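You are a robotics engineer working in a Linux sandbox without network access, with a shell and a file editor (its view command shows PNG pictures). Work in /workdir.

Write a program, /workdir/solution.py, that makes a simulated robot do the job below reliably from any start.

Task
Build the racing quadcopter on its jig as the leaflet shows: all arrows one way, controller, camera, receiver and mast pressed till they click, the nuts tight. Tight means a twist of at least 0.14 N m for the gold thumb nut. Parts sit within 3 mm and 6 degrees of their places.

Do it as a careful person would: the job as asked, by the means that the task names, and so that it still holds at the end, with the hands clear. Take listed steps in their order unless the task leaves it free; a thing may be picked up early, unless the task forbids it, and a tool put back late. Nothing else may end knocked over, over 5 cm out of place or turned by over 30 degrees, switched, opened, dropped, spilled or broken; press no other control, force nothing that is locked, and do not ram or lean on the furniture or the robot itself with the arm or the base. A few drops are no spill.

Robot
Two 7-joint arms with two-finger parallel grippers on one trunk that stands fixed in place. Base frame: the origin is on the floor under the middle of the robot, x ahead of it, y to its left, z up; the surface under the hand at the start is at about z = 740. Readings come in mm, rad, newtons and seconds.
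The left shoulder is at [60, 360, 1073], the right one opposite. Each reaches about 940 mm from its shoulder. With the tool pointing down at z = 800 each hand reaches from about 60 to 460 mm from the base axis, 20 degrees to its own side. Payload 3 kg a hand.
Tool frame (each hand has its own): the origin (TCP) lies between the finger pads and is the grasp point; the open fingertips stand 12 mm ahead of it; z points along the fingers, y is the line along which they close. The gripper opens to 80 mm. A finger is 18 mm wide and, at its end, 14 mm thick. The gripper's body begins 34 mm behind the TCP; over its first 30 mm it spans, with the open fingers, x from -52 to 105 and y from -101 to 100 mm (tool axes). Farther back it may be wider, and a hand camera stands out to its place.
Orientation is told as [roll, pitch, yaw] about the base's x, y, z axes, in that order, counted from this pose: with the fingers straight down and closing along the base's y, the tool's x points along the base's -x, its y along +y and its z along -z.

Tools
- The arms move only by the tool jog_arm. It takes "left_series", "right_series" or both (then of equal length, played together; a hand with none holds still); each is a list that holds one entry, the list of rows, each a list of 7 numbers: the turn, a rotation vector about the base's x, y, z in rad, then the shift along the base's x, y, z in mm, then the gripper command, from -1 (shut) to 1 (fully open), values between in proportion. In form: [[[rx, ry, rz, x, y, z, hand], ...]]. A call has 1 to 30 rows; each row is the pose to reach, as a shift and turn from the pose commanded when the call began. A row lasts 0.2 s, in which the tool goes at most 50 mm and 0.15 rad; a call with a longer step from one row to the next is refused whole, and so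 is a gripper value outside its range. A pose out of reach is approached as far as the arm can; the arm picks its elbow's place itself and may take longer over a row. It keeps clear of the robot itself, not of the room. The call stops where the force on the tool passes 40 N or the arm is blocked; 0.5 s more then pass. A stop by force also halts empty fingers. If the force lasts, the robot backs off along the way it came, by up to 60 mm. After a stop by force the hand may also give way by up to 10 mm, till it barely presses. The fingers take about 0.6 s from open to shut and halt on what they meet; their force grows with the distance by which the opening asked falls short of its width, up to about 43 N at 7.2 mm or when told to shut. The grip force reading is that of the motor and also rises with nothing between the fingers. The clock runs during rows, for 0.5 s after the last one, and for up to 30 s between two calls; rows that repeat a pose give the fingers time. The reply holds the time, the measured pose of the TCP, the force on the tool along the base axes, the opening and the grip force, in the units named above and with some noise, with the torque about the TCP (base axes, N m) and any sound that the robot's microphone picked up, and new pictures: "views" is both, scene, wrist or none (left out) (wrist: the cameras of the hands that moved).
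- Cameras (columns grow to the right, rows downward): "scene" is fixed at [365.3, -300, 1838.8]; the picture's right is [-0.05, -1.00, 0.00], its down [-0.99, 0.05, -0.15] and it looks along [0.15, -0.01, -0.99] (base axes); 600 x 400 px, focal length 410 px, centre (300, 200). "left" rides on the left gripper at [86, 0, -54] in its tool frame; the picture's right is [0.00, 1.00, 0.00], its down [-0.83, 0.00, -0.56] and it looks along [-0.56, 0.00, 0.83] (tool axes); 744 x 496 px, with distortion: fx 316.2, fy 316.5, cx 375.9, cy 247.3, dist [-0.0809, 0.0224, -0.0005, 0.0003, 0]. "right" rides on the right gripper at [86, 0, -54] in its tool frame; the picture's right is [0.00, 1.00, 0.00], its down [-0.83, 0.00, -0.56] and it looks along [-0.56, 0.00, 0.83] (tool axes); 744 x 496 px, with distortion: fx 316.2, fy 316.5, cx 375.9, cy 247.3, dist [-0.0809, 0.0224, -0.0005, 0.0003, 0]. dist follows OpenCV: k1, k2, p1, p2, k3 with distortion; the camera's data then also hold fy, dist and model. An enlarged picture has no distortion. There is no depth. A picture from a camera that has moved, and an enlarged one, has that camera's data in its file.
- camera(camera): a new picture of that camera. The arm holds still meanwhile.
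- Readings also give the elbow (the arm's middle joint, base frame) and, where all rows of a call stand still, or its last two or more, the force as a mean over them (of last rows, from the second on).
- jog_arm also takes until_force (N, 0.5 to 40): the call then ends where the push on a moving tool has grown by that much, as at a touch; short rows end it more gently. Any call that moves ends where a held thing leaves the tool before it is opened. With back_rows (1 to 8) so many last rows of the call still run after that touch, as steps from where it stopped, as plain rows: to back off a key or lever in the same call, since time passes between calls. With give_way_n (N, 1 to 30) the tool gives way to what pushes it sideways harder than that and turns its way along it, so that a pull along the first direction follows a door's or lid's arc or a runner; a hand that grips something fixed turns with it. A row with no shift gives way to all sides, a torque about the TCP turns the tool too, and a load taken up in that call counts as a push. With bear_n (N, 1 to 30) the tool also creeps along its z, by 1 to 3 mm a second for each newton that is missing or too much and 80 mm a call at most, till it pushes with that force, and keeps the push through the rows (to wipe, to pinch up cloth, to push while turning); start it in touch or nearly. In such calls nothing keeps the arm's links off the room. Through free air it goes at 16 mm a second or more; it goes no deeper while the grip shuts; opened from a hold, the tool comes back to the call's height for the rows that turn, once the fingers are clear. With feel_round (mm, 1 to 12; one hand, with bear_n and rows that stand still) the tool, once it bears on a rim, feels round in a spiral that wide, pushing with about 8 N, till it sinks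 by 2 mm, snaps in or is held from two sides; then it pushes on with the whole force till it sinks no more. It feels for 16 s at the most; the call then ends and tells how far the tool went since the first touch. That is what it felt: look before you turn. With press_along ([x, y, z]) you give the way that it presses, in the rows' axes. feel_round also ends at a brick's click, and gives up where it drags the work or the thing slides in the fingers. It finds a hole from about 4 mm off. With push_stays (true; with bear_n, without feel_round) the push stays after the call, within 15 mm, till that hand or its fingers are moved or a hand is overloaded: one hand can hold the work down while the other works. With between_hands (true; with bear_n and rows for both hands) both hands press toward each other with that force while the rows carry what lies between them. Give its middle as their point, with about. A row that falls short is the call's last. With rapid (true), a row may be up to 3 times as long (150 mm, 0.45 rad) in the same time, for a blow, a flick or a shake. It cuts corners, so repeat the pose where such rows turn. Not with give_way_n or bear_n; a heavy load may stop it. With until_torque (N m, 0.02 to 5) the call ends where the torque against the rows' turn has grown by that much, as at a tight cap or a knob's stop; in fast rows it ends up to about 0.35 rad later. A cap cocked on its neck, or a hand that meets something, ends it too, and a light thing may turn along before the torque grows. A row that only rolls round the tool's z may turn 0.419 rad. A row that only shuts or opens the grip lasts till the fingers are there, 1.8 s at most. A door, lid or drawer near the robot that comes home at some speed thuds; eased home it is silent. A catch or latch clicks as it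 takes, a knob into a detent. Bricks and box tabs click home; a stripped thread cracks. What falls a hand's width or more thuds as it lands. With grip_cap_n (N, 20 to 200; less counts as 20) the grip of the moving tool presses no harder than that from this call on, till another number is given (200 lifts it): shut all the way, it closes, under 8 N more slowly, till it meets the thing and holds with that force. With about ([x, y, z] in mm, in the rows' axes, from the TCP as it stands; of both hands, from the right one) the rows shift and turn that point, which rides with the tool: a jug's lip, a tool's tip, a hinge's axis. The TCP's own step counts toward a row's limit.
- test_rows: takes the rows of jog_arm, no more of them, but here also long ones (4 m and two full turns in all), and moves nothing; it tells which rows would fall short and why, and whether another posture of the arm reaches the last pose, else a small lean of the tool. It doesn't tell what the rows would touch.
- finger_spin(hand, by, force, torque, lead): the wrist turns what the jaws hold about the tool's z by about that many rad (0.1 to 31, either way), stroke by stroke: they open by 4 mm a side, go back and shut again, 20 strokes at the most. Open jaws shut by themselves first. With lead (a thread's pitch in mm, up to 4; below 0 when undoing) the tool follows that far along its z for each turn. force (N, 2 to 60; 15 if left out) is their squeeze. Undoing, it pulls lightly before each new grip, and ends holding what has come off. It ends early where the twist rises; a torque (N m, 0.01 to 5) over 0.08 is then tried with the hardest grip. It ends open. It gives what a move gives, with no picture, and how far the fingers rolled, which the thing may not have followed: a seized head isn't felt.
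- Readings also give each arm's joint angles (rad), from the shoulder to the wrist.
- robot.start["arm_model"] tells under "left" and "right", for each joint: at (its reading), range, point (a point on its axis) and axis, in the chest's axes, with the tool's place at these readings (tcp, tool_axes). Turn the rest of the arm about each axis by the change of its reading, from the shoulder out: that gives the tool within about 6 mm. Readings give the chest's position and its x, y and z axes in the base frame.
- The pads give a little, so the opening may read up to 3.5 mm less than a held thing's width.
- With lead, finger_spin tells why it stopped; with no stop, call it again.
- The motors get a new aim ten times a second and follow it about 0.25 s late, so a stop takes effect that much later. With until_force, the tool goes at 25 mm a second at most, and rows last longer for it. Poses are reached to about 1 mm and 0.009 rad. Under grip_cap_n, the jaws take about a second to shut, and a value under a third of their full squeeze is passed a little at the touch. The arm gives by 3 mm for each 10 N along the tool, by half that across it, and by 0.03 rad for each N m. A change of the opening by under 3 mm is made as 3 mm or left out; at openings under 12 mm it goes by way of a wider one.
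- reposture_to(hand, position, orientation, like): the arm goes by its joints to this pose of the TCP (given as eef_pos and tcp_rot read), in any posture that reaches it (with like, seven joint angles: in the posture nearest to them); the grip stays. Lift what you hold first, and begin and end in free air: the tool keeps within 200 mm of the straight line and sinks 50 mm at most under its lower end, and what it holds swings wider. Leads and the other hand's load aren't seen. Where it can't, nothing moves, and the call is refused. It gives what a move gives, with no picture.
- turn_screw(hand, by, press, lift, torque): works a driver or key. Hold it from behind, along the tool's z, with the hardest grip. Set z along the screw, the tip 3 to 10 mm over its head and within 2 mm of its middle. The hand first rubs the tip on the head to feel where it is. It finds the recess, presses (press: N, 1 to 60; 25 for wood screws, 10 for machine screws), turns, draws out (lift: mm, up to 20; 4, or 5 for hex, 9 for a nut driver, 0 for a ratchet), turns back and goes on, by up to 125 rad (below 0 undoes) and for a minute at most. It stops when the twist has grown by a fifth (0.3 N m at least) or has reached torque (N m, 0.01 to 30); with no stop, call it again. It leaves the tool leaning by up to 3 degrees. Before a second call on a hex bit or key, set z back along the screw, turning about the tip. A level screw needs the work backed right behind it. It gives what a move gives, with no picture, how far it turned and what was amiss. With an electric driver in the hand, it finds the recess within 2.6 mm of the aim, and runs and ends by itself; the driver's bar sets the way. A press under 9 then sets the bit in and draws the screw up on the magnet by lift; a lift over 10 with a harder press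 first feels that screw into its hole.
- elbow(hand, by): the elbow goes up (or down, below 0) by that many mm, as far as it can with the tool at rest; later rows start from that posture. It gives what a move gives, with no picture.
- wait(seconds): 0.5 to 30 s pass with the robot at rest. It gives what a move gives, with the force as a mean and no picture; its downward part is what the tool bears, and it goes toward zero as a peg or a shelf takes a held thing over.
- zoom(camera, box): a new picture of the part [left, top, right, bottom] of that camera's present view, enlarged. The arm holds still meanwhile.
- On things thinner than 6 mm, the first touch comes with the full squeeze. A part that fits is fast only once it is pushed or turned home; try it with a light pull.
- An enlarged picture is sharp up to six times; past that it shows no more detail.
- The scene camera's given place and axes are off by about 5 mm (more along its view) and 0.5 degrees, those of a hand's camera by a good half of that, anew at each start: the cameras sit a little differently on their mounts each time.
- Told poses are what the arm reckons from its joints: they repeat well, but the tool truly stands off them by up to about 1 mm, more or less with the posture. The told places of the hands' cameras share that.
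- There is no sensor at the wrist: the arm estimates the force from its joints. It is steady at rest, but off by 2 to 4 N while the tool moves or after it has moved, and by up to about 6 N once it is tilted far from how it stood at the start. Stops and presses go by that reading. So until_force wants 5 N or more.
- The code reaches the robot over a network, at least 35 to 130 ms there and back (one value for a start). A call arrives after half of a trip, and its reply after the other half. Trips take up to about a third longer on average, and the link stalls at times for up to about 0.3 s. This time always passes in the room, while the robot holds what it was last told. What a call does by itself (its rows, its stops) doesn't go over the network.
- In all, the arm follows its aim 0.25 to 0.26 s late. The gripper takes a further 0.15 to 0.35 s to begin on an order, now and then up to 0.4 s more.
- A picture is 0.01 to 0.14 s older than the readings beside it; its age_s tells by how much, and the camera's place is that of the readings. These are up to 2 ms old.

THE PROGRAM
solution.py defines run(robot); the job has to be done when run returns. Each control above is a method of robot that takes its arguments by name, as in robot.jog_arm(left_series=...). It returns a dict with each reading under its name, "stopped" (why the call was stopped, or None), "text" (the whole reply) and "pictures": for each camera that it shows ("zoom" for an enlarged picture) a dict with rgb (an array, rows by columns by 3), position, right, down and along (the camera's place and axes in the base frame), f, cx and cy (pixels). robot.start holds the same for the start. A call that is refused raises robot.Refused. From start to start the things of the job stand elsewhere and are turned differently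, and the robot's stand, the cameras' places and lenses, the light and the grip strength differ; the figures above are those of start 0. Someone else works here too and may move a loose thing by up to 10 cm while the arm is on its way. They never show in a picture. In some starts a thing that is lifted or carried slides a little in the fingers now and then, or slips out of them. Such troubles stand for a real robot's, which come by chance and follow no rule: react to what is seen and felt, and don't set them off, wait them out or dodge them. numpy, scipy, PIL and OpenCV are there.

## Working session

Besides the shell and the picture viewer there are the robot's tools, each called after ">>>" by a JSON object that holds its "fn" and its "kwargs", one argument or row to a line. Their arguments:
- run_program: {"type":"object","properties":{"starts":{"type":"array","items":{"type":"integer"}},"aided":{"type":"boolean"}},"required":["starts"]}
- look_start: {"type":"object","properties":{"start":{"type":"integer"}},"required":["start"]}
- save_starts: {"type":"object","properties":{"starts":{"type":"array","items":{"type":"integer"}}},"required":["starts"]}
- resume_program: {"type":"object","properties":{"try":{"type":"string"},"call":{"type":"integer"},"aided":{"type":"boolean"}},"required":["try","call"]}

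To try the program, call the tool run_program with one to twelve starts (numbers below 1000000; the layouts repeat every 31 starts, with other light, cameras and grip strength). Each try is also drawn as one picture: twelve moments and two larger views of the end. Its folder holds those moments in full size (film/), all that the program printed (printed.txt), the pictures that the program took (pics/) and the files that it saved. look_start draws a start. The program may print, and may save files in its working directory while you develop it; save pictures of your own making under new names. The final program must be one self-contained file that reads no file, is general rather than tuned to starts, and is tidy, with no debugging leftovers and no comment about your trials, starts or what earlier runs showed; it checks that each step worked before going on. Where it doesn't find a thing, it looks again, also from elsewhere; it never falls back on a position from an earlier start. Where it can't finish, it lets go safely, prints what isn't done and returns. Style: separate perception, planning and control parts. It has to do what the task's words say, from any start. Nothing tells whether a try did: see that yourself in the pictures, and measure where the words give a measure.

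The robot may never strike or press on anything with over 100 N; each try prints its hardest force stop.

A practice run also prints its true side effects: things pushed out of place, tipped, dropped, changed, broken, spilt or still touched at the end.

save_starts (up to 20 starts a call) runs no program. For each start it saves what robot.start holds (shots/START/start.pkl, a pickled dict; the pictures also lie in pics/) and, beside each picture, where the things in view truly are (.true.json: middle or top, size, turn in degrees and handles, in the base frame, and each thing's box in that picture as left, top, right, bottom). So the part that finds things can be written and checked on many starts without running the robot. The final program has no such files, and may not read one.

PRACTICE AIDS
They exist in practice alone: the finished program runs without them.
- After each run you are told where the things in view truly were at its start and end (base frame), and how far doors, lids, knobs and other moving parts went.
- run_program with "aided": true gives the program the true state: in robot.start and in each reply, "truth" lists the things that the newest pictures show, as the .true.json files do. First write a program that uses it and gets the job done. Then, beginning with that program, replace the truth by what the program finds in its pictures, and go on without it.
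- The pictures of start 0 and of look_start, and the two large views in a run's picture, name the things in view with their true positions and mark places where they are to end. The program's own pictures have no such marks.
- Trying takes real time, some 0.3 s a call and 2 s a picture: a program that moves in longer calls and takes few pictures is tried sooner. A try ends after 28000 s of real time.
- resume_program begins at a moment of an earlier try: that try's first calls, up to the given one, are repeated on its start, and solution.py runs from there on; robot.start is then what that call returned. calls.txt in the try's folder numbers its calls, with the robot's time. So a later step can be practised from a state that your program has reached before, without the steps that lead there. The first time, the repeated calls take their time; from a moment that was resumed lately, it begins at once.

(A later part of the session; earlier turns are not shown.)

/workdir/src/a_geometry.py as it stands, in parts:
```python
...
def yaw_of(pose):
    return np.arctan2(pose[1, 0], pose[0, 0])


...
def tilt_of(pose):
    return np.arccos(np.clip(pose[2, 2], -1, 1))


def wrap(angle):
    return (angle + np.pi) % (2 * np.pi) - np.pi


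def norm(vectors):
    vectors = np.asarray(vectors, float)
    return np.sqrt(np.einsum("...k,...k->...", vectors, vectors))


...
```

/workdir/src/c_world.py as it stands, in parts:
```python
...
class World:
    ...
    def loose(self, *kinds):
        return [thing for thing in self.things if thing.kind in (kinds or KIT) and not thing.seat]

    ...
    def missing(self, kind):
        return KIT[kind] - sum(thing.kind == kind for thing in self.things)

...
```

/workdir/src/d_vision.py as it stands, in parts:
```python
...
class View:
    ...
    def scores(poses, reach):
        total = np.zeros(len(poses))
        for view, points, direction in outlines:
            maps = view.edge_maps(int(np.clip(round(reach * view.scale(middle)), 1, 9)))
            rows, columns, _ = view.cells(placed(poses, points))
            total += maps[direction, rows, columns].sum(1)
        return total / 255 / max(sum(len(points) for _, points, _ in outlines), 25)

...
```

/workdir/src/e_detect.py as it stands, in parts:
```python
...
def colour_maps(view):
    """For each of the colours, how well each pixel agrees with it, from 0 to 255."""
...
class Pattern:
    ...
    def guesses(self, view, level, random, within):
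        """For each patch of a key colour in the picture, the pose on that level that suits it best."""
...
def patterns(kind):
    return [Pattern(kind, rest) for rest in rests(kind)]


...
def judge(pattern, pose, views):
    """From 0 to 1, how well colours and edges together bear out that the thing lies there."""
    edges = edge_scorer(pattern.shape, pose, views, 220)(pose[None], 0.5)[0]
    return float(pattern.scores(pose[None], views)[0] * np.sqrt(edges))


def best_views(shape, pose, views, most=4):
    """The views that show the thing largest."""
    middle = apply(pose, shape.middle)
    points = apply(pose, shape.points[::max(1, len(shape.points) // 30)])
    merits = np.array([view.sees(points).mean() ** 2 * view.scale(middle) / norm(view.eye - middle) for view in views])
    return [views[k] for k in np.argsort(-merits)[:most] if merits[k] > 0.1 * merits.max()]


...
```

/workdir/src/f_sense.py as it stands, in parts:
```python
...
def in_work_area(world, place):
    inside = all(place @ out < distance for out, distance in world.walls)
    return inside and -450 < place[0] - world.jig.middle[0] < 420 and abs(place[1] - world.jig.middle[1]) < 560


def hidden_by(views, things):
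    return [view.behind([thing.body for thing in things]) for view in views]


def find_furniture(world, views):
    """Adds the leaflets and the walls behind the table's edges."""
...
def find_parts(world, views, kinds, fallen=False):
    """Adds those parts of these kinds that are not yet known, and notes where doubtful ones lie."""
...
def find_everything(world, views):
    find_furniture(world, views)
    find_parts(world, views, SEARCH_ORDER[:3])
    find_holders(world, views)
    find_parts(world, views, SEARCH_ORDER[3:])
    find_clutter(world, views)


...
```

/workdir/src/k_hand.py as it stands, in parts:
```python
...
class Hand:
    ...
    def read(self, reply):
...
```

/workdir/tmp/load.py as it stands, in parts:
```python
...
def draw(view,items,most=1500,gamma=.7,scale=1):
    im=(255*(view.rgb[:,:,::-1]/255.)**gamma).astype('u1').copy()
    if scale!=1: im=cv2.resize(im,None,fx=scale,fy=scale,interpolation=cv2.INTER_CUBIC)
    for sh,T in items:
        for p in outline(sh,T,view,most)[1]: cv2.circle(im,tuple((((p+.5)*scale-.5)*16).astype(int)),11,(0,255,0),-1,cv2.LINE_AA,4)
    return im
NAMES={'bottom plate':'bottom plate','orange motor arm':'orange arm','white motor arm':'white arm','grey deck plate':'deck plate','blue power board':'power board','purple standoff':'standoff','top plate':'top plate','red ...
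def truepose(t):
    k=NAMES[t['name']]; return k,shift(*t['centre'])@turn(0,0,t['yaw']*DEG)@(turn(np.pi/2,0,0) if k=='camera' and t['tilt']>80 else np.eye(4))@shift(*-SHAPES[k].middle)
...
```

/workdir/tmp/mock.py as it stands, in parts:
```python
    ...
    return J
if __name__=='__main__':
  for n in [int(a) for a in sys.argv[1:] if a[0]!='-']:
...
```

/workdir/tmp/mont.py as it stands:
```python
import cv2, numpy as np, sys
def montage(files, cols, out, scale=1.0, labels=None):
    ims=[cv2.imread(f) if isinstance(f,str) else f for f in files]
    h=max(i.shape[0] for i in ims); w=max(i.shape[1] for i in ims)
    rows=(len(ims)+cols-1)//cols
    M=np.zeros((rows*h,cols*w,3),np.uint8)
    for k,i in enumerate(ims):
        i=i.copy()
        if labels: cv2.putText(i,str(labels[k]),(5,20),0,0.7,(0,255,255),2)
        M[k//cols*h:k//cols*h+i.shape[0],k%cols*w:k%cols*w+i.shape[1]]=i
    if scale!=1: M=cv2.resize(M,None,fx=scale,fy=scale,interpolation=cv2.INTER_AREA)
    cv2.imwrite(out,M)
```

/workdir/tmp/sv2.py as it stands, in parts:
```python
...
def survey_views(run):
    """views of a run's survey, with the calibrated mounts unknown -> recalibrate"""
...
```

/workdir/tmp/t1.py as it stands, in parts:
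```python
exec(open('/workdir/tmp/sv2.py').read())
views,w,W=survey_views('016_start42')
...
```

View /workdir/tmp/o.png

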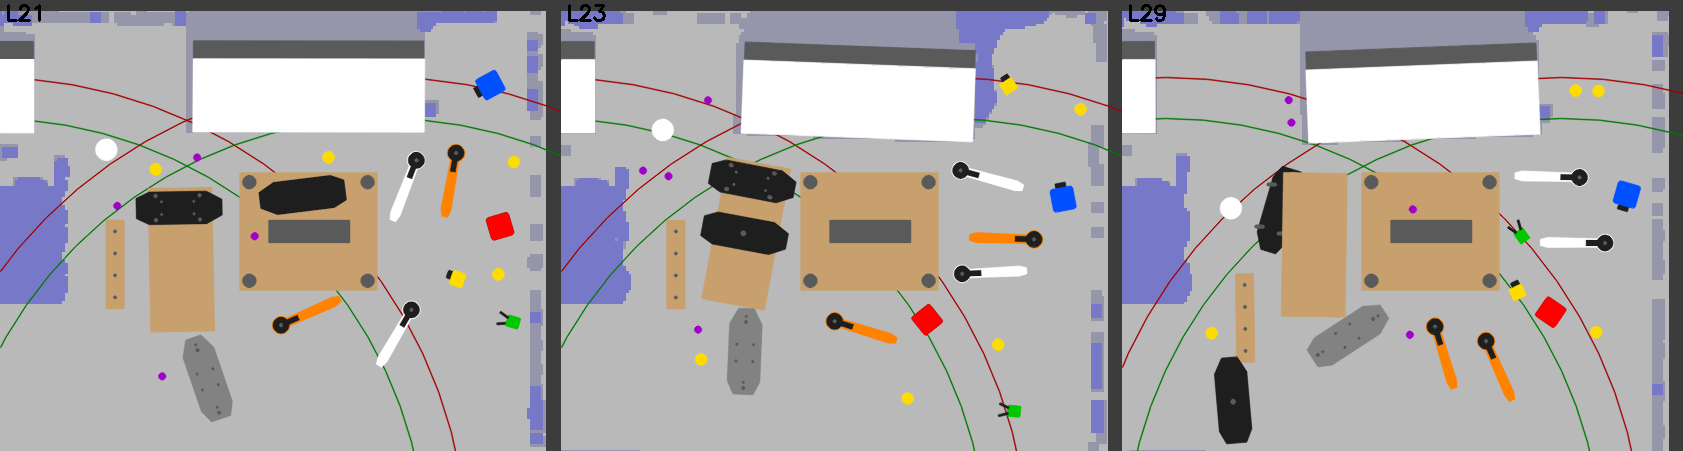

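```bash
cd /workdir; export OMP_NUM_THREADS=1; grep -n "top plate" runs/017_start52/log.txt; python3 - <<'EOF'
import json,glob,pickle,numpy as np
np.set_printoptions(suppress=True,precision=2)
for f in glob.glob('shots/21/pics/*.true.json'):
    d=json.load(open(f))
    for t in (d if isinstance(d,list) else d.get('things',d)):
        if 'plate' in str(t): print(f[-22:],t)
d=pickle.load(open('worlds/21.pkl','rb'))
for k,p,_ in d['things']:
    if 'plate' in k: print(k,p)
EOF
ls tmp; cat tmp/vs.py
```

```text
16:  34.6 found top plate [698.  17. 746.] 0.51 0
17:  34.6 found top plate [697.  18. 746.] 0.52 0
38:  34.6 missing Counter({'top plate': 1}) [('jig', array([ 649., -220.,  752.])), ('leaflet', array([912., 489., 873.])), ('leaflet', array([ 913., -221.,  873.])), ('rack', array([598.,  11., 747.])), ('peg strip', array([589., 131., 748.]))] [(array([ 0., -1.,  0.]), np.float64(651.3912356264799)), (array([ 1., -0.,  0.]), np.float64(1050.194975820693))]
41:  52.5 stock ['top plate'] gone []
42:  52.5 found top plate [714. 256. 746.] 0.19 0
43:  52.5 found top plate [714. 256. 746.] 0.19 0
44:  52.5 found top plate [ 714. -210.  746.] 0.75 169
cs/000_scene.true.json {'name': 'bottom plate', 'centre': [693.0, 16.0, 781.0], 'size': [155.0, 58.0, 52.0], 'yaw': -89.0, 'tilt': 0, 'foot_top_z': [755.0, 807.0], 'box': [187, 257, 229, 314]}
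cs/000_scene.true.json {'name': 'grey deck plate', 'centre': [383.0, -36.0, 751.0], 'size': [155.0, 58.0, 22.0], 'yaw': 19.0, 'tilt': 0, 'foot_top_z': [740.0, 762.0], 'box': [299, 305, 363, 332]}
cs/000_scene.true.json {'name': 'top plate', 'centre': [716.0, -210.0, 752.0], 'size': [155.0, 58.0, 12.0], 'yaw': 96.0, 'tilt': 0, 'foot_top_z': [746.0, 758.0], 'box': [227, 190, 261, 239]}
cs/000_right.true.json {'name': 'bottom plate', 'centre': [693.0, 16.0, 781.0], 'size': [155.0, 58.0, 52.0], 'yaw': -89.0, 'tilt': 0, 'foot_top_z': [755.0, 807.0], 'box': [567, 292, 670, 342]}
cs/000_right.true.json {'name': 'grey deck plate', 'centre': [383.0, -36.0, 751.0], 'size': [155.0, 58.0, 22.0], 'yaw': 19.0, 'tilt': 0, 'foot_top_z': [740.0, 762.0], 'box': [640, 19, 719, 171]}
cs/000_right.true.json {'name': 'top plate', 'centre': [716.0, -210.0, 752.0], 'size': [155.0, 58.0, 12.0], 'yaw': 96.0, 'tilt': 0, 'foot_top_z': [746.0, 758.0], 'box': [433, 299, 527, 330]}
ics/000_left.true.json {'name': 'bottom plate', 'centre': [693.0, 16.0, 781.0], 'size': [155.0, 58.0, 52.0], 'yaw': -89.0, 'tilt': 0, 'foot_top_z': [755.0, 807.0], 'box': [318, 287, 414, 335]}
ics/000_left.true.json {'name': 'grey deck plate', 'centre': [383.0, -36.0, 751.0], 'size': [155.0, 58.0, 22.0], 'yaw': 19.0, 'tilt': 0, 'foot_top_z': [740.0, 762.0], 'box': [269, 16, 357, 162]}
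ics/000_left.true.json {'name': 'top plate', 'centre': [716.0, -210.0, 752.0], 'size': [155.0, 58.0, 12.0], 'yaw': 96.0, 'tilt': 0, 'foot_top_z': [746.0, 758.0], 'box': [192, 291, 282, 320]}
bottom plate [[  0.02   1.     0.01 692.06]
 [ -1.     0.02  -0.    17.33]
 [ -0.    -0.01   1.   754.3 ]
 [  0.     0.     0.     1.  ]]
deck plate [[  0.95  -0.32  -0.   380.3 ]
 [  0.32   0.95   0.   -37.05]
 [  0.    -0.     1.   739.77]
 [  0.     0.     0.     1.  ]]
top plate [[  -0.12    0.97   -0.19  715.77]
 [   0.99    0.12   -0.02 -211.96]
 [   0.     -0.2    -0.98  752.27]
 [   0.      0.      0.      1.  ]]
a.png
a.txt
b.png
b.txt
balls.py
col.py
d1.py
det.py
dims.py
f1.txt
f2.txt
fe.sh
feas.py
fing.py
fing2.py
fit1.py
fit2.py
fit3.py
fit4.pkl
fit5.pkl
holes.py
init4.pkl
jig.py
joint.pkl
joint.py
joint2.pkl
joint2.py
joint3.py
joint4.py
load.py
m.png
m0.py
m0.txt
m1.png
m1.txt
m2.png
m2.txt
m3.png
m4.png
mkworld.py
mock.py
mont.py
o.png
patchw.py
prof.py
rect.py
sv.py
sv2.py
t1.py
top.py
vs.py
wall.py
why.py
why2.py
wmap.py
exec(open('/workdir/tmp/load.py').read())
a=[x for x in sys.argv[1:] if x!='-n']; vshow(a[0],[int(x) for x in a[1:]],cols=2 if len(a)-1 in(2,4) else 3,over='-n' not in sys.argv)
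```

```bash
cd /workdir; cat src/e_detect.py
```

```text
# =====================================================================================
# Perception, part 2: finding things by their colours and edges
# =====================================================================================

HUES = {"red": (-20, 10, 0.45, 2), "orange": (11, 28, 0.36, 2), "wood": (27, 43, 0.26, 0.6),
        "yellow": (32, 62, 0.58, 2), "green": (105, 170, 0.3, 2), "blue": (200, 245, 0.4, 2),
        "purple": (250, 325, 0.2, 2)}  # the range of hue and of saturation, where the table counts as neutral
COLOURS = list(HUES) + ["black", "white", "grey"]
KEY_COLOURS = {"bottom plate": ("black",), "top plate": ("black",), "deck plate": ("orange", "black")}
QUARTER_TURNS = [turn(z=k * np.pi / 2) for k in (1, 2, 3)]
TWINS = {  # the turns, in a thing's own frame, after which its outline is much the same
    "jig": [turn(z=np.pi)], "camera": [shift(z=24) @ turn(x=np.pi)],
    **dict.fromkeys(("bottom plate", "deck plate", "top plate"), [shift(5) @ turn(z=np.pi)]),
    **dict.fromkeys(("power board", "controller", "receiver"), QUARTER_TURNS)}
Found = namedtuple("Found", "kind pose score")


def ramp(values, low, high):
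    return np.clip((values - low) / (high - low), 0, 1)


def table_colour(pictures):
    """The colour that the table has for one camera: the commonest of the pale, even ones."""
    pixels = np.vstack([cv2.resize(rgb, None, fx=0.125, fy=0.125, interpolation=cv2.INTER_AREA)[:42].reshape(-1, 3)
                        for rgb in pictures]).astype(float) + 1
    tints = np.log(pixels[:, [0, 2]] / pixels[:, [1]])
    pale = (norm(tints) < 0.4) & (pixels[:, 1] > 0.5 * np.median(pixels[:, 1]))
    pixels, tints = pixels[pale], tints[pale]
    trials = tints[::max(1, len(tints) // 200)]
    support = (norm(tints[None] - trials[:, None]) < 0.03).sum(1) * np.exp(3 * (trials[:, 1] - trials[:, 0]))
    return np.median(pixels[norm(tints - trials[support.argmax()]) < 0.04], axis=0)


def colour_maps(view):
    """For each of the colours, how well each pixel agrees with it, from 0 to 255."""
    if "colours" not in view.cache:
        balanced = cv2.GaussianBlur(view.rgb.astype(np.float32), (0, 0), 0.6) / view.neutral.astype(np.float32)
        hue, saturation, value = cv2.split(cv2.cvtColor(balanced, cv2.COLOR_RGB2HSV))
        hue = np.where(hue > 335, hue - 360, hue)
        small, pale = (cv2.resize(a, None, fx=0.125, fy=0.125, interpolation=cv2.INTER_AREA) for a in (value, saturation))
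        light = np.ones_like(small)
        for blur in (9, 5):
            table = ((pale < 0.13) & (small > 0.6 * light) & (small < 1.3 * light)).astype(np.float32)
            total, count = (cv2.GaussianBlur(a, (0, 0), blur) for a in (small * table, table))
            light = (total + 0.05 * light) / (count + 0.05)
        value = value / cv2.resize(light, value.shape[::-1])
        tinted = ramp(value * saturation, 0.08, 0.2)
        saturation = saturation + 0.5 * ramp(value, 1.5, 1.9) * ramp(hue, 40, 45) * ramp(saturation, 0.2, 0.3)  # gleams
        maps = [ramp(hue, low - 3, low + 2) * ramp(hue, high + 3, high - 2) * ramp(saturation, least - 0.08, least + 0.06)
                * ramp(saturation, most + 0.06, most - 0.06) * tinted for low, high, least, most in HUES.values()]
        neutral = ramp(saturation, 0.26, 0.16)
        black, white = ramp(value, 0.68, 0.5) * ramp(value * saturation, 0.42, 0.28), ramp(value, 1.12, 1.35) * neutral
        maps += [black, white, neutral * (1 - black) * (1 - white)]
        view.cache["colours"] = (255 * np.array(maps)).astype(np.uint8)
    return view.cache["colours"]


class Pattern:
    """Points of a thing that lies in one of its rests, with the colours that should and should not show there."""

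    def __init__(self, kind, rest):
        self.kind, self.shape, self.rest = kind, SHAPES[kind], rest
        pitch = max(0.5, self.shape.radius / 150)
        first, top, owner, foot = self.shape.relief(rest, pitch)
        names = np.array([COLOURS.index(colour) if colour else -2 for colour in self.shape.colours] + [-1])
        labels = names[owner].astype(np.int32)
        for colour, mark in self.shape.marks if rest[2, 2] > 0.9 else []:
            corners = np.round(apply(rest, mark)[:, 1::-1] / pitch - first[::-1]).astype(np.int32)
            cv2.fillPoly(labels, [corners], COLOURS.index(colour) if colour else -2)
        random = np.random.default_rng(0)
        areas = {label: (labels == label).sum() * pitch ** 2 for label in np.unique(labels) if label >= 0}
        self.main = max(areas, key=areas.get)
        self.area = areas[self.main]
        groups = []
        for label, area in areas.items():
            depth = distance_transform_edt(labels == label) * pitch
            least = min(max(1.5, pitch), 0.55 * depth.max())
            cells = random.permutation(np.argwhere(depth >= least))[:16]
            if label == self.main:
                inside = distance_transform_edt(owner >= 0) * pitch
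                cells = np.vstack([cells, random.permutation(np.argwhere((depth >= least) & (inside < least + 2.5)))[:26]])
            high, low = top[tuple(cells.T)], foot[tuple(cells.T)]
            sunk = random.random(len(cells)) * (high - low) * (len(areas) == 1)
            groups.append((np.c_[(cells + first) * pitch, high - sunk], label, True, area ** 0.3))
        if COLOURS[self.main] != "grey":
            padded = np.pad(owner < 0, 16, constant_values=True)
            gap, nearest = distance_transform_edt(padded, return_indices=True)
            cells = random.permutation(np.argwhere(np.abs(gap * pitch - max(4.5, 3 * pitch)) < pitch))[:36]
            beside = tuple(nearest[:, cells[:, 0], cells[:, 1]] - 16)
            groups.append((np.c_[(cells - 16 + first) * pitch, (top[beside] + foot[beside]) / 2], self.main, False,
                           self.area ** 0.3))
        self.points = apply(inverse(rest), np.vstack([group[0] for group in groups]))
        member = np.repeat(np.arange(len(groups)), [len(group[0]) for group in groups])
        self.colours, self.wanted, powers = (np.array([group[k] for group in groups]) for k in (1, 2, 3))
        self.colours, self.wanted, self.powers = self.colours[member], self.wanted[member], powers / powers.sum()
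        self.groups = (member[:, None] == np.arange(len(groups))).astype(np.float32)
        keys = [COLOURS.index(name) for name in KEY_COLOURS.get(kind, ())]
        self.keys = {key: areas[key] for key in keys if key in areas} or {self.main: self.area}

    def scores(self, poses, views):
        """How well the colours agree with the pictures, for each of many poses."""
        points = placed(poses, self.points)
        total, count = np.zeros((2,) + points.shape[:2], np.float32)
        for view in views:
            rows, columns, shown = view.cells(points)
            total += colour_maps(view)[self.colours, rows, columns] * shown
            count += shown
        agree = np.where(self.wanted, total / 255, count - total / 255)
        doubt = 0.08 * self.groups.sum(0)
        shares = (agree @ self.groups + 0.3 * doubt) / (count @ self.groups + doubt)
        return np.exp(np.log(0.05 + 0.95 * shares) @ self.powers)

    def guesses(self, view, level, random, within):
        """For each patch of a key colour in the picture, the pose on that level that suits it best."""
        guesses = []
        for key, area in self.keys.items():
            patches = ((colour_maps(view)[key] > 110) & view.unhidden()).astype(np.uint8)
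            count, labels, stats, middles = cv2.connectedComponentsWithStats(patches)
            anchors = apply(self.rest, self.points[(self.colours == key) & self.wanted])
            for index in range(1, count):
                left, top, width, height, size = stats[index]
                place = view.on_level(middles[index], level)[0] if size > 5 else None
                size = size / view.scale(place) ** 2 / area if size > 5 and within(place) else 0
                if not 0.12 < size < 25:
                    continue
                pixels = np.argwhere(labels[top:top + height, left:left + width] == index)[:, ::-1] + [left, top]
                trials = int((120 + 14 * min(self.shape.radius, 130)) * np.clip(size, 0.7, 3))
                anchor = anchors[random.integers(len(anchors), size=trials)]
                spins = Rotation.from_rotvec(random.uniform(-np.pi, np.pi, (trials, 1)) * UP)
                poses = np.tile(np.eye(4), (trials, 1, 1))
                poses[:, :3, :3] = spins.as_matrix()
                poses[:, :3, 3] = view.on_level(pixels[random.integers(len(pixels), size=trials)],
                                                level + anchor[:, 2]) - spins.apply(anchor)
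                poses = poses @ self.rest
                scores = self.scores(poses, [view])
                for _ in range(1 + (size > 1.5) + (size > 3)):
                    best = scores.argmax()
                    guesses.append((scores[best], poses[best], view))
                    scores = scores * (norm((poses - poses[best])[:, :3] @ np.r_[self.shape.middle, 1]) > self.shape.radius)
        return guesses


@functools.cache
def patterns(kind):
    return [Pattern(kind, rest) for rest in rests(kind)]


def climb(pattern, pose, views, spreads, random, rounds=6, trials=130):
    """Improves a rough pose by rounds of random steps; spreads holds typical steps. None if the colours are wrong."""
    shape, best = pattern.shape, 0.0
    for number in range(rounds):
        steps = random.standard_normal((trials, len(spreads))) @ spreads
        steps[0] = 0
        poses = stepped(shape, pose, steps)
        scores = pattern.scores(poses, views)
        if number == 2:
            if best < 0.45:
                return None
            edge_scores = edge_scorer(shape, pose, views, 110)
        if number >= 2:
            scores = scores * (0.25 + edge_scores(poses, 2.5 if number < rounds - 2 else 1.3))
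        order = np.argsort(-scores)[:trials // 8]
        pose, best = poses[order[0]], scores[order[0]]
        spreads = np.vstack([(steps[order] - steps[order].mean(0)) / np.sqrt(len(order)) * 0.9, 0.45 * spreads])
    return pose


def judge(pattern, pose, views):
    """From 0 to 1, how well colours and edges together bear out that the thing lies there."""
    edges = edge_scorer(pattern.shape, pose, views, 220)(pose[None], 0.5)[0]
    return float(pattern.scores(pose[None], views)[0] * np.sqrt(edges))


def best_views(shape, pose, views, most=4):
    """The views that show the thing largest."""
    middle = apply(pose, shape.middle)
    points = apply(pose, shape.points[::max(1, len(shape.points) // 30)])
    merits = np.array([view.sees(points).mean() ** 2 * view.scale(middle) / norm(view.eye - middle) for view in views])
    return [views[k] for k in np.argsort(-merits)[:most] if merits[k] > 0.1 * merits.max()]


def arrow_match(shape, pose, views):
    """How well the pictures agree with the thing's arrow near where this pose puts it, from 0 to 1."""
    mark = shape.marks[0][1]
    middle, length = (mark.min(0) + mark.max(0)) / 2, np.ptp(mark[:, 0])
    points = middle + grid((0.7 * length, length / 12), (0.5 * length, length / 12), 0, 0, 0, 0)[:, :3]
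    inside = np.array([cv2.pointPolygonTest(mark[:, :2].astype(np.float32), point[:2], False) > 0 for point in points])
    points = apply(pose, points + grid((4, 1), (1, 1), 0, 0, 0, 0)[:, None, :3])
    expected, total = unit(inside - inside.mean()), np.zeros(len(points))
    for view in views:
        rows, columns, shown = view.cells(points)
        tones = view.tones(0.8)[rows, columns]
        tones = tones - tones.mean(1, keepdims=True)
        total += shown.all(1) * norm(expected @ tones) / (norm(tones.reshape(len(tones), -1)) + 0.2)
    return total.max() / len(views)


def right_way_round(pattern, pose, views, spreads, reaches):
    """Of this pose and those that the thing's outline can hardly tell from it, the right one."""
    shape = pattern.shape
    twins = [pose @ twin for twin in TWINS.get(pattern.kind, [])]
    if twins and shape.marks and shape.marks[0][0] and pose[2, 2] > 0.5:
        best = int(np.argmax([arrow_match(shape, candidate, views) for candidate in [pose] + twins]))
        return refine(shape, twins[best - 1], views, spreads, (3,) + reaches, 200).pose if best else pose
    twins = [refine(shape, twin, views, spreads, reaches, 200).pose for twin in twins if abs(twin - pose)[2, 2] < 0.5]
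    return max([pose] + twins, key=lambda candidate: judge(pattern, candidate, views)) if twins else pose


def pin_down(pattern, pose, source, views, level, random, loose=True):
    """From a guess in one view to the best fit in all of them: flat on the level, or raised and tilted if loose."""
    shape, best = pattern.shape, Found(pattern.kind, pose, 0.0)
    views = best_views(shape, pose, views)
    ray = source.eye - apply(pose, shape.middle)
    wide, tilt, reaches = 1.5 + shape.radius / 25, 0.12 if shape.radius > 50 else 0.03, (2.5, 1.5, 1)
    for raised in (0, 1) if loose else (0,):
        if not views or (best.score > 0.7 and shape.radius < 50):
            break
        spreads = np.diag([wide, wide, 0, raised * tilt, raised * tilt, 0.04 + 2.5 / shape.radius])
        spreads[2, :3] = raised * 7 * ray / ray[2]
        rough = climb(pattern, moved(pose, 0.8 * spreads[2]), views, spreads, random, rounds=6 + 3 * raised)
        if rough is None or not -5 < apply(rough, shape.corners)[:, 2].min() - level < 75:
            continue
        bounds = [2, 2, 2, tilt, tilt, 0.1] if raised else [2, 2, 0.3, 0.002, 0.002, 0.1]
        fit = refine(shape, rough, views, bounds, reaches, 200).pose
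        fit = right_way_round(pattern, fit, views, bounds, reaches)
        score = judge(pattern, fit, views)
        if score > best.score + 0.015:
            best = Found(pattern.kind, fit, score)
    return best


def overlap(kind, pose, other_kind, other_pose):
    """Whether two things in these poses would take up much of the same room."""
    pair = sorted([(SHAPES[kind], pose), (SHAPES[other_kind], other_pose)], key=lambda entry: entry[0].radius)
    (small, small_pose), (large, large_pose) = pair
    if norm(apply(small_pose, small.middle) - apply(large_pose, large.middle)) > small.radius + large.radius:
        return False
    back = inverse(large_pose) @ small_pose
    if small.radius > 0.7 * large.radius and norm(apply(back, small.middle) - large.middle) < min(small.radius * 0.6, 16):
        return True
    near = np.mean(large.gaps(apply(back, small.points[::max(1, len(small.points) // 60)])) < 2)
    return near > (0.3 if small.radius > 0.6 * large.radius else 0.6)


def find(kind, count, views, level, known, poses, within, random):
    """Up to so many things of a kind, best first, that are none of the known ones. poses picks the rests to try."""
    shape = SHAPES[kind]
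    guesses = [(score, pose, view, pattern) for pattern in patterns(kind)[poses] for view in views
               for score, pose, view in pattern.guesses(view, level, random, within) if score > 0.4]
    guesses.sort(key=lambda guess: -guess[0])
    found, tried = [], []
    for score, pose, view, pattern in guesses:
        middle = apply(pose, shape.middle)
        repeats = sum(other is pattern and norm(middle - place) < 8 + shape.radius / 3 for other, place in tried)
        sure = [entry for entry in found if entry.score > 0.6]
        if len(tried) > 8 + 6 * count or (len(sure) >= count and score < 0.7):
            break
        if (repeats >= 1 + (not any(overlap(kind, pose, kind, entry.pose) for entry in sure))
                or not within(middle) or any(overlap(kind, pose, t.kind, t.pose) for t in known)):
            continue
        tried.append((pattern, middle))
        found.append(pin_down(pattern, pose, view, views, level, random))
    chosen = []
    for entry in sorted(found, key=lambda entry: -entry.score):
        if not any(overlap(kind, entry.pose, other.kind, other.pose) for other in chosen + list(known)):
            chosen.append(entry)
    return chosen[:count]


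def find_wooden(kind, views, level, centre, known=()):
    """A wooden fixture within some 500 mm of the centre: its outline is laid over a plan of where wood shows."""
    shape, pattern, pitch = SHAPES[kind], patterns(kind)[0], 4.0
    places = np.stack(np.mgrid[-450:450:pitch, -600:600:pitch], -1) + centre[:2]
    total, count = np.zeros((2,) + places.shape[:2], np.float32)
    for view in views:
        rows, columns, shown = view.cells(np.dstack([places, np.full(places.shape[:2], level + 6)]))
        total += shown * colour_maps(view)[pattern.main, rows, columns] / 255
        count += shown
    plan = (2 * total - count) / np.maximum(count, 1)
    for thing in known:
        plan[thing.heights(places, 0) > 0] = -0.5
    half = int(shape.radius / pitch) + 5
    first, _, owner, _ = shape.relief(shift(half * pitch, half * pitch), pitch)
    wood, body = np.zeros((2, 2 * half + 1, 2 * half + 1), np.float32)
    for layer, cells in ((wood, np.array(shape.colours + [None])[owner] == "wood"), (body, owner >= 0)):
        layer[tuple((np.argwhere(cells) + first).T)] = 1
    ring = cv2.dilate(body, np.ones((7, 7), np.uint8)) - wood
    stencil, peaks = 0.6 * wood / wood.sum() - 0.4 * ring / ring.sum(), []
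    for yaw in np.arange(0, 180, 2.0):
        turned = cv2.warpAffine(stencil, cv2.getRotationMatrix2D((half, half), yaw, 1), stencil.shape)
        match = cv2.filter2D(plan, -1, turned, borderType=cv2.BORDER_CONSTANT)
        peaks.append((match.max(), *places[np.unravel_index(match.argmax(), match.shape)], yaw * DEG))
    _, x, y, yaw = max(peaks)
    pose, bounds = flat(x, y, level, yaw), [2, 2, 0.3, 0.002, 0.002, 0.02]
    views = best_views(shape, pose, views)
    if not views:
        return Found(kind, pose, 0.0)
    pose = best_step(shape, pose, views, grid((8, 2), (8, 2), 0, 0, 0, (0.05, 0.0125)), 1.5)[0]
    pose = right_way_round(pattern, refine(shape, pose, views, bounds, (3, 2, 1.5), 300).pose, views, bounds, (2, 1.5))
    return Found(kind, pose, max(peaks)[0])


def slid_home(entry, views, way, extent):
    """A long thing that shows only in part, slid along that way of its own until its ends fit too."""
    pattern = patterns(entry.kind)[0]
    steps = np.outer(np.arange(-extent, extent, 1.5), np.r_[entry.pose[:3, :3] @ way, 0, 0, 0])
    poses = stepped(pattern.shape, entry.pose, steps)
    corners = pattern.shape.solids[0].corners
    side = corners[corners @ way == (corners @ way).max()]
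    spots = np.random.default_rng(0).dirichlet(np.ones(len(side)), 40) @ side * [1, 1, 0.4]
    spots = np.vstack([spots, spots - 2 * np.outer(spots @ way, way)])
    outward, scores = np.sign(spots @ way)[:, None] * way * 3.5, np.zeros(len(poses))
    for view in views:
        (rows, columns, shown), (far_rows, far_columns, far_shown) = (
            view.cells(placed(poses, spots + sign * outward)) for sign in (-1, 1))
        colour = colour_maps(view)[pattern.main]
        scores += (shown * far_shown * (colour[rows, columns] / 255 - colour[far_rows, far_columns] / 255)).sum(1)
    scores = np.maximum(scores, 1) * pattern.scores(poses, views) ** 2
    pose = refine(pattern.shape, poses[scores.argmax()], views, [2, 2, 0.3, 0.002, 0.002, 0.02], (3, 2, 1.5), 300).pose
    return Found(entry.kind, pose, judge(pattern, pose, views))


def find_leaflets(views, jig):
    """The leaflets, which stand behind the jig and face the robot."""
    pattern, random, found = patterns("leaflet")[0], np.random.default_rng(0), []
    behind = flat(*jig[:3, 3] + [220, 200, 0], wrap(2 * yaw_of(jig) + np.pi) / 2)
    poses = stepped(pattern.shape, behind, grid((100, 7), (800, 9), 0, 0, 0, (0.05, 0.05)))
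    scores = np.concatenate([pattern.scores(part, views) for part in np.array_split(poses, 20)])
    for _ in range(2):
        best = pin_down(pattern, poses[scores.argmax()], views[0], views, jig[2, 3], random, False)
        found.append(max(best, slid_home(best, views, np.array(ACROSS), 260), key=lambda entry: entry.score))
        scores = scores * (np.abs(poses[:, 1, 3] - found[-1].pose[1, 3]) > 420)
    return [entry for entry in found if entry.score > 0.4]


def find_table_edge(views, jig, heading):
    """The long straight edge of the table that lies that way from the jig: (outward direction, distance, score)."""
    best = (None, None, 0.0)
    for angle in heading + np.arange(-0.08, 0.081, 0.008):
        out, along = np.array([np.cos(angle), np.sin(angle), 0]), np.array([-np.sin(angle), np.cos(angle), 0])
        offsets = np.arange(200, 720, 2.0)
        points = jig[:3, 3] + offsets[:, None, None] * out + np.arange(-500, 500, 20.0)[:, None] * along
        total, count = np.zeros((2, len(offsets)))
        for view in views:
            rows, columns, shown = view.cells(points)
            way = np.gradient(view.project(points[::16]), axis=1).repeat(16, 0)[:len(offsets)]
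            direction = np.round(np.arctan2(-way[..., 0], way[..., 1]) * 8 / np.pi).astype(int) % 8
            total += (view.edge_maps(1)[direction, rows, columns] * shown).sum(1) / 255
            count += shown.sum(1)
        scores = total / (count + 12)
        if scores.max() > best[2]:
            nearest = np.argmax(scores > 0.7 * scores.max())  # the edge's underside shows as a second line beyond it
            best = out, offsets[nearest + scores[nearest:nearest + 3].argmax()] + out @ jig[:3, 3], scores.max()
    return best


def foreign_pixels(view, things):
    """Where the picture shows neither bare table nor one of the things."""
    edgy = cv2.dilate(view.edge_maps(1).max(0), np.ones((3, 3), np.uint8)) > 150
    odd = cv2.morphologyEx(((colour_maps(view)[COLOURS.index("grey")] < 128) | edgy).astype(np.uint8),
                           cv2.MORPH_CLOSE, np.ones((7, 7), np.uint8))
    known = cv2.dilate(view.covered([(thing.shape, thing.pose) for thing in things]), np.ones((17, 17), np.uint8))
    return (odd > 0) & (known == 0)


def clutter_heights(views, things, places, level):
    """How high above the table something unknown may reach over each place; not a number where no view shows it."""
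    foreign = [foreign_pixels(view, things) for view in views]
    heights, standing = np.zeros(len(places)), np.ones(len(places), bool)
    for low, high in itertools.pairwise((0, 10, 20, 35, 50, 70, 100)):
        seen, free = np.zeros((2, len(places)), bool)
        for view, pixels in zip(views, foreign):
            rows, columns, shown = view.cells(at_height(places, level + low))
            seen |= shown
            free |= shown & ~pixels[rows, columns]
        heights[~seen & (low == 0)] = np.nan
        standing &= seen & ~free
        heights[standing] = high
    return heights
```

```bash
cd /workdir; cat tmp/sv2.py tmp/load.py; cat tmp/mkworld.py | head -30; python3 - <<'EOF'
import pickle
d=pickle.load(open('/workdir/worlds/21.pkl','rb')); print(d.keys()); print(d.get('truth') and d['truth'][:2])
import json
d=json.load(open('/workdir/shots/21/pics/000_scene.true.json')); print(type(d), [t['name'] for t in d])
EOF
```

```text
exec(open('/workdir/tmp/load.py').read())
def survey_views(run):
    """views of a run's survey, with the calibrated mounts unknown -> recalibrate"""
    vs=[vload(run,n) for n in range(1,len(glob.glob(f'/workdir/runs/{run}/v*.pkl'))+1)]
    W=pickle.load(open(f'/workdir/runs/{run}/world.pkl','rb'))
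    out=[];shots=[];fv=[];mounts=[];neut=[]
    for k,side in enumerate(('left','right')):
        own=[(v,d) for v,w,d in vs if d['side']==side and d['things'] and d['t']<45]
        f=[i for i,(v,d) in enumerate(own) if not v.lens[0]][0]
        g=mount_from_fingers(own[f][0],own[f][1]['tool']); fv.append(g); mounts.append(g.camera)
        shots+=[(k,d['tool'],v) for v,d in own[:f]]; neut.append(table_colour([v.rgb for v,d in own[:f]]))
    for k,T,v in shots: v.camera=T@mounts[k]; v.neutral=neut[k]
    mounts,pose=calibrate(mounts,fv,shots,W['things'][0][1])
    for k,T,v in shots: v.camera=T@mounts[k]; v.mask=None
    w=World(pose[2,3]); w.jig=Thing('jig',flat(*pose[:3,3],yaw_of(pose)),.3); w.things=[w.jig]
    return [v for _,_,v in shots],w,W
import sys,pickle,glob,json,time,os
sys.path[:0]=['/workdir/tmp','/workdir']
log=lambda *a:None
for f_ in sorted(glob.glob('/workdir/src/[a-y]_*.py')): exec(compile(open(f_).read(),f_,'exec'))
from mont import montage
np.set_printoptions(suppress=True,precision=2,linewidth=170)
def campose(p):
    T=np.eye(4); R=np.array([p['right'],p['down'],p['along']]).T; u,_,v=np.linalg.svd(R); T[:3,:3]=u@v; T[:3,3]=p['position']; return T
def draw(view,items,most=1500,gamma=.7,scale=1):
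    im=(255*(view.rgb[:,:,::-1]/255.)**gamma).astype('u1').copy()
    if scale!=1: im=cv2.resize(im,None,fx=scale,fy=scale,interpolation=cv2.INTER_CUBIC)
    for sh,T in items:
        for p in outline(sh,T,view,most)[1]: cv2.circle(im,tuple((((p+.5)*scale-.5)*16).astype(int)),11,(0,255,0),-1,cv2.LINE_AA,4)
    return im
NAMES={'bottom plate':'bottom plate','orange motor arm':'orange arm','white motor arm':'white arm','grey deck plate':'deck plate','blue power board':'power board','purple standoff':'standoff','top plate':'top plate','red flight controller':'controller','yellow nose camera':'camera','green tail receiver':'receiver','white compass mast':'mast','gold thumb nut':'nut'}
def truepose(t):
    k=NAMES[t['name']]; return k,shift(*t['centre'])@turn(0,0,t['yaw']*DEG)@(turn(np.pi/2,0,0) if k=='camera' and t['tilt']>80 else np.eye(4))@shift(*-SHAPES[k].middle)
def vload(run,n):
    d=pickle.load(open(f'/workdir/runs/{run}/v{n:03d}.pkl','rb')); pic=dict(d['pic'],rgb=cv2.imdecode(d['rgb'],1))
    v=View(pic,d['camera'],[(hand_shape(round(d['width'])),d['tool'])],d['neutral'])
    w=World(d['level']); w.walls=d['walls']
    for k,p,db,s in d['things']:
        t=Thing(k,p,db); t.seat=s or None; w.things.append(t)
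    if w.things: w.jig=w.things[0]
    return v,w,d
def vshow(run,ns,out='tmp/o.png',cols=3,over=True):
    ims=[]
    for n in ns:
        v,w,d=vload(run,n); it=[(t.shape,d['tool']@d['load'][1] if d['load'] and False else t.pose) for t in w.things]
        if d['load']: it.append((SHAPES[d['load'][0]],d['tool']@d['load'][1]))
        im=draw(v,it if over else [],400); im=cv2.resize(im,(620,414),interpolation=cv2.INTER_AREA); cv2.putText(im,str(n),(5,20),0,.7,(0,255,255),2); ims.append(im)
    while len(ims)%cols and len(ims)>cols: ims.append(ims[0]*0)
    cv2.imwrite('/workdir/'+out,np.vstack([np.hstack(ims[i:i+cols]) for i in range(0,len(ims),cols)]))
src=open('/workdir/tmp/sv.py').read(); exec(src[:src.index("if __name__")])
for s in map(int,sys.argv[1:]):
    vs,truth=views_of(s); w=World(740.); w.jig=Thing('jig',find_wooden('jig',vs,740,np.array([600,-150])).pose,.3); w.things.append(w.jig)
    find_everything(w,vs); print(s,KIT-Counter(t.kind for t in w.things),[(t.kind,t.middle[:2].round().tolist(),round(yaw_of(t.pose)/DEG)) for t in w.things if t.kind not in KIT])
    pickle.dump(dict(things=[(t.kind,t.pose,t.doubt) for t in w.things],level=w.level,walls=w.walls,clutter=w.clutter),open(f'worlds/{s%31}.pkl','wb'))
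dict_keys(['things', 'level', 'walls', 'clutter', 'truth'])
[{'name': 'bottom plate', 'centre': [693.0, 16.0, 781.0], 'size': [155.0, 58.0, 52.0], 'yaw': -89.0, 'tilt': 0, 'foot_top_z': [755.0, 807.0]}, {'name': 'orange motor arm', 'centre': [743.0, -479.0, 757.0], 'size': [132.0, 31.0, 34.0], 'yaw': -10.0, 'tilt': 0, 'foot_top_z': [740.0, 774.0]}]Traceback (most recent call last):
  File "<stdin>", line 4, in <module>
TypeError: string indices must be integers, not 'str'
```

```bash
cd /workdir; export OMP_NUM_THREADS=1; cat > tmp/ev.py <<'EOF'
"""score the detector on saved surveys: python3 tmp/ev.py [-v] [-s] layouts"""
exec(open('/workdir/tmp/sv2.py').read())
def run_of(n):
    return [r.split('/')[-1] for r in sorted(glob.glob('/workdir/runs/01[67]_start*')) if int(r.split('start')[1])%31==n and os.path.exists(r+'/world.pkl')][-1]
def truth_of(n,W):
    out=[]
    lists=[W.get('truth') or []]+[next(v for v in json.load(open(f)).values() if isinstance(v,list) and v and isinstance(v[0],dict)) for f in glob.glob(f'/workdir/shots/{n}/pics/*.true.json')]
    for t in sum(lists,[]):
        if t['name'] in NAMES and 'centre' in t and not any(o['name']==t['name'] and norm(np.subtract(o['centre'],t['centre']))<8 for o in out): out.append(t)
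    return out
def compare(w,truth):
    notes=[]; used=set()
    for t in truth:
        k=NAMES[t['name']]; c=[x for x in w.loose(k) if x not in used]
        x=min(c,key=lambda x:norm(x.middle-t['centre']),default=None)
        if x is None or norm(x.middle-t['centre'])>25: notes.append(f"MISS {k} {t['centre']} tilt{t['tilt']}"); continue
        used.add(x); d=norm(x.middle-t['centre']); dt=abs(tilt_of(x.pose)/DEG-t['tilt']); dy=abs(wrap(yaw_of(x.pose)-t['yaw']*DEG))/DEG if k not in ROUND else 0
        if k=='standoff': dt=min(dt,abs(180-dt))
        if d>7 or dt>8 or dy>10: notes.append(f"OFF {k} {t['centre']} d{d:.0f} tilt{dt:.0f} yaw{dy:.0f}")
    for x in w.loose():
        if x not in used and x.kind!='nut': notes.append(f'EXTRA {x.kind} {x.middle.round()}')
    if w.missing('nut'): notes.append(f"nuts-{w.missing('nut')}")
    notes+=[f'no {k}' for k in ('rack','peg strip') if not any(x.kind==k for x in w.things)]
    return notes
if __name__=='__main__':
  if '-v' in sys.argv: log=print
  for n in [int(a) for a in sys.argv[1:] if a[0]!='-']:
    vs,w,W=survey_views(run_of(n)); t0=time.time(); find_everything(w,vs)
    print(n,f'{time.time()-t0:.0f}s',compare(w,truth_of(n,W)),[(h.kind,round(h.score,2)) for h in w.hints if w.missing(h.kind)],flush=True)
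EOF
python3 tmp/ev.py -v 21 | head -30; (python3 tmp/ev.py $(seq 0 2 30) > tmp/m0.txt 2>&1 &) ; python3 tmp/ev.py $(seq 1 2 29) > tmp/m1.txt 2>&1; sleep 20; cat tmp/m0.txt tmp/m1.txt
```

```text
found bottom plate [693.  19. 777.] 0.64 0
found top plate [696.  13. 746.] 0.38 0
found top plate [698.  13. 746.] 0.37 0
found deck plate [383. -36. 751.] 0.78 0
found rack [598.  11.] 1 0.66
found peg strip [589. 131.] 0 0.89
found orange arm [ 499. -217.  757.] 0.8 0
found orange arm [ 742. -480.  757.] 0.74 0
found white arm [ 463. -382.  756.] 0.8 0
found white arm [ 731. -398.  757.] 0.74 0
found mast [798. 147. 762.] 0.69 0
found power board [ 913. -547.  744.] 0.74 0
found controller [ 658. -569.  744.] 0.71 0
found receiver [ 487. -584.  746.] 0.68 5
found camera [ 564. -487.  747.] 0.72 90
found standoff [386.  45. 755.] 0.74 0
found standoff [784. -18. 755.] 0.72 0
found standoff [696. 127. 755.] 0.72 0
found standoff [ 641. -123.  761.] 0.7 1
found nut [762.  58. 746.] 0.86 0
found nut [ 571. -566.  745.] 0.84 0
found nut [ 784. -257.  746.] 0.84 0
found nut [ 775. -594.  745.] 0.81 0
21 12s ['MISS top plate [716.0, -210.0, 752.0] tilt0'] [('top plate', 0.38), ('top plate', 0.37)]
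Traceback (most recent call last):
  File "/workdir/tmp/ev.py", line 28, in <module>
    vs,w,W=survey_views(run_of(n)); t0=time.time(); find_everything(w,vs)
                        ~~~~~~^^^
  File "/workdir/tmp/ev.py", line 4, in run_of
    return [r.split('/')[-1] for r in sorted(glob.glob('/workdir/runs/01[67]_start*')) if int(r.split('start')[1])%31==n and os.path.exists(r+'/world.pkl')][-1]
           ~~~~~~~~~~~~~~~~~~~~~~~~~~~~~~~~~~~~~~~~~~~~~~~~~~~~~~~~~~~~~~~~~~~~~~~~~~~~~~~~~~~~~~~~~~~~~~~~~~~~~~~~~~~~~~~~~~~~~~~~~~~~~~~~~~~~~~~~~~~~~~~~~^^^^
IndexError: list index out of range
Traceback (most recent call last):
  File "/workdir/tmp/ev.py", line 28, in <module>
    vs,w,W=survey_views(run_of(n)); t0=time.time(); find_everything(w,vs)
                        ~~~~~~^^^
  File "/workdir/tmp/ev.py", line 4, in run_of
    return [r.split('/')[-1] for r in sorted(glob.glob('/workdir/runs/01[67]_start*')) if int(r.split('start')[1])%31==n and os.path.exists(r+'/world.pkl')][-1]
           ~~~~~~~~~~~~~~~~~~~~~~~~~~~~~~~~~~~~~~~~~~~~~~~~~~~~~~~~~~~~~~~~~~~~~~~~~~~~~~~~~~~~~~~~~~~~~~~~~~~~~~~~~~~~~~~~~~~~~~~~~~~~~~~~~~~~~~~~~~~~~~~~~^^^^
IndexError: list index out of range
```

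```bash
cd /workdir; export OMP_NUM_THREADS=1; ls -d runs/01[4-7]*; sed -i "s/runs\/01\[67\]_start\*/runs\/0[1-9]*_start*/; s/os.path.exists(r+'\/world.pkl')\]\[-1\]/os.path.exists(r+'\/world.pkl') and int(r.split('\/')[-1][:3])>15][int(os.environ.get('K',0))]/" tmp/ev.py; (python3 tmp/ev.py $(seq 6 2 30) > tmp/m0.txt 2>&1 &) ; python3 tmp/ev.py $(seq 5 2 29) > tmp/m1.txt 2>&1; sleep 20; cat tmp/m0.txt tmp/m1.txt | cut -c1-250
```

```text
runs/014_start35
runs/015_start31
runs/015_start35
runs/016_start36
runs/016_start41
runs/016_start42
runs/016_start43
runs/016_start44
runs/016_start45
runs/016_start46
runs/016_start47
runs/016_start48
runs/016_start49
runs/016_start50
runs/017_start42
runs/017_start51
runs/017_start52
runs/017_start53
runs/017_start54
runs/017_start55
runs/017_start56
runs/017_start57
runs/017_start58
runs/017_start59
runs/017_start60
runs/017_start61
Traceback (most recent call last):
  File "/workdir/tmp/ev.py", line 28, in <module>
    vs,w,W=survey_views(run_of(n)); t0=time.time(); find_everything(w,vs)
                        ~~~~~~^^^
  File "/workdir/tmp/ev.py", line 4, in run_of
    return [r.split('/')[-1] for r in sorted(glob.glob('/workdir/runs/0[1-9]*_start*')) if int(r.split('start')[1])%31==n and os.path.exists(r+'/world.pkl') and int(r.split('/')[-1][:3])>15][int(os.environ.get('K',0))]
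           ~~~~~~~~~~~~~~~~~~~~~~~~~~~~~~~~~~~~~~~~~~~~~~~~~~~~~~~~~~~~~~~~~~~~~~~~~~~~~~~~~~~~~~~~~~~~~~~~~~~~~~~~~~~~~~~~~~~~~~~~~~~~~~~~~~~~~~~~~~~~~~~~~~~~~~~~~~~~~~~~~~~~~~~~~~~~~~~~~~~^^^^^^^^^^^^^^^^^^^^^^^^^^^^
IndexError: list index out of range
5 10s [] []
Traceback (most recent call last):
  File "/workdir/tmp/ev.py", line 28, in <module>
    vs,w,W=survey_views(run_of(n)); t0=time.time(); find_everything(w,vs)
                        ~~~~~~^^^
  File "/workdir/tmp/ev.py", line 4, in run_of
    return [r.split('/')[-1] for r in sorted(glob.glob('/workdir/runs/0[1-9]*_start*')) if int(r.split('start')[1])%31==n and os.path.exists(r+'/world.pkl') and int(r.split('/')[-1][:3])>15][int(os.environ.get('K',0))]
           ~~~~~~~~~~~~~~~~~~~~~~~~~~~~~~~~~~~~~~~~~~~~~~~~~~~~~~~~~~~~~~~~~~~~~~~~~~~~~~~~~~~~~~~~~~~~~~~~~~~~~~~~~~~~~~~~~~~~~~~~~~~~~~~~~~~~~~~~~~~~~~~~~~~~~~~~~~~~~~~~~~~~~~~~~~~~~~~~~~~^^^^^^^^^^^^^^^^^^^^^^^^^^^^
IndexError: list index out of range
```

```bash
cd /workdir; export OMP_NUM_THREADS=1; python3 - <<'EOF'
s=open('tmp/ev.py').read()
s=s.replace("    vs,w,W=survey_views(run_of(n));","    try: run_of(n)\n    except IndexError: continue\n    vs,w,W=survey_views(run_of(n));")
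open('tmp/ev.py','w').write(s)
EOF
(python3 tmp/ev.py $(seq 10 30) > tmp/m0.txt 2>&1 &); cat > tmp/d2.py <<'EOF'
__name__='x'; exec(open('/workdir/tmp/ev.py').read())
vs,w,W=survey_views(run_of(21)); find_furniture(w,vs); find_parts(w,vs,['bottom plate'])
k,T=truepose([t for t in truth_of(21,W) if t['name']=='top plate'][0]); P=patterns(k)[0]
V=hidden_by(vs,w.things[1:])
print('true',[round(P.scores(T[None],[v])[0],2) for v in V],judge(P,T,best_views(P.shape,T,V)))
G=sorted([(round(s,2),p[:3,3].round(),round(yaw_of(p)/DEG),V.index(v)) for v in V for s,p,v in P.guesses(v,w.level,w.random,lambda p:in_work_area(w,p))],key=lambda g:-g[0])
for g in G[:25]: print(g)
b=best_views(P.shape,T,V)[:2]
cv2.imwrite('tmp/o.png',np.vstack([np.hstack([draw(v,[(P.shape,T)],200),cv2.cvtColor(colour_maps(v)[COLOURS.index('black')],8)]) for v in b]))
EOF
python3 tmp/d2.py
```

```text
true [np.float64(0.9), np.float64(0.92), np.float64(0.9), np.float64(0.67), np.float64(0.93), np.float64(0.94), np.float64(0.92)] 0.8610504620182005
(np.float64(0.94), array([ 718., -218.,  740.]), 97, 1)
(np.float64(0.81), array([ 718., -213.,  740.]), 93, 2)
(np.float64(0.8), array([ 715., -215.,  740.]), 94, 4)
(np.float64(0.79), array([ 720., -222.,  740.]), 93, 6)
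(np.float64(0.69), array([ 735., -207.,  740.]), 76, 3)
(np.float64(0.68), array([ 725., -204.,  740.]), 100, 5)
(np.float64(0.66), array([ 855., -358.,  740.]), -95, 4)
(np.float64(0.65), array([ 762., -568.,  740.]), 53, 1)
(np.float64(0.63), array([ 750., -241.,  740.]), 46, 0)
(np.float64(0.63), array([1046.,  364.,  740.]), 95, 2)
(np.float64(0.63), array([761., 295., 740.]), 79, 6)
(np.float64(0.62), array([697.,   2., 740.]), 78, 3)
(np.float64(0.56), array([794., 205., 740.]), -7, 1)
(np.float64(0.55), array([710., 416., 740.]), 82, 0)
(np.float64(0.54), array([ 547., -640.,  740.]), -161, 4)
(np.float64(0.47), array([ 657., -661.,  740.]), 145, 3)
```

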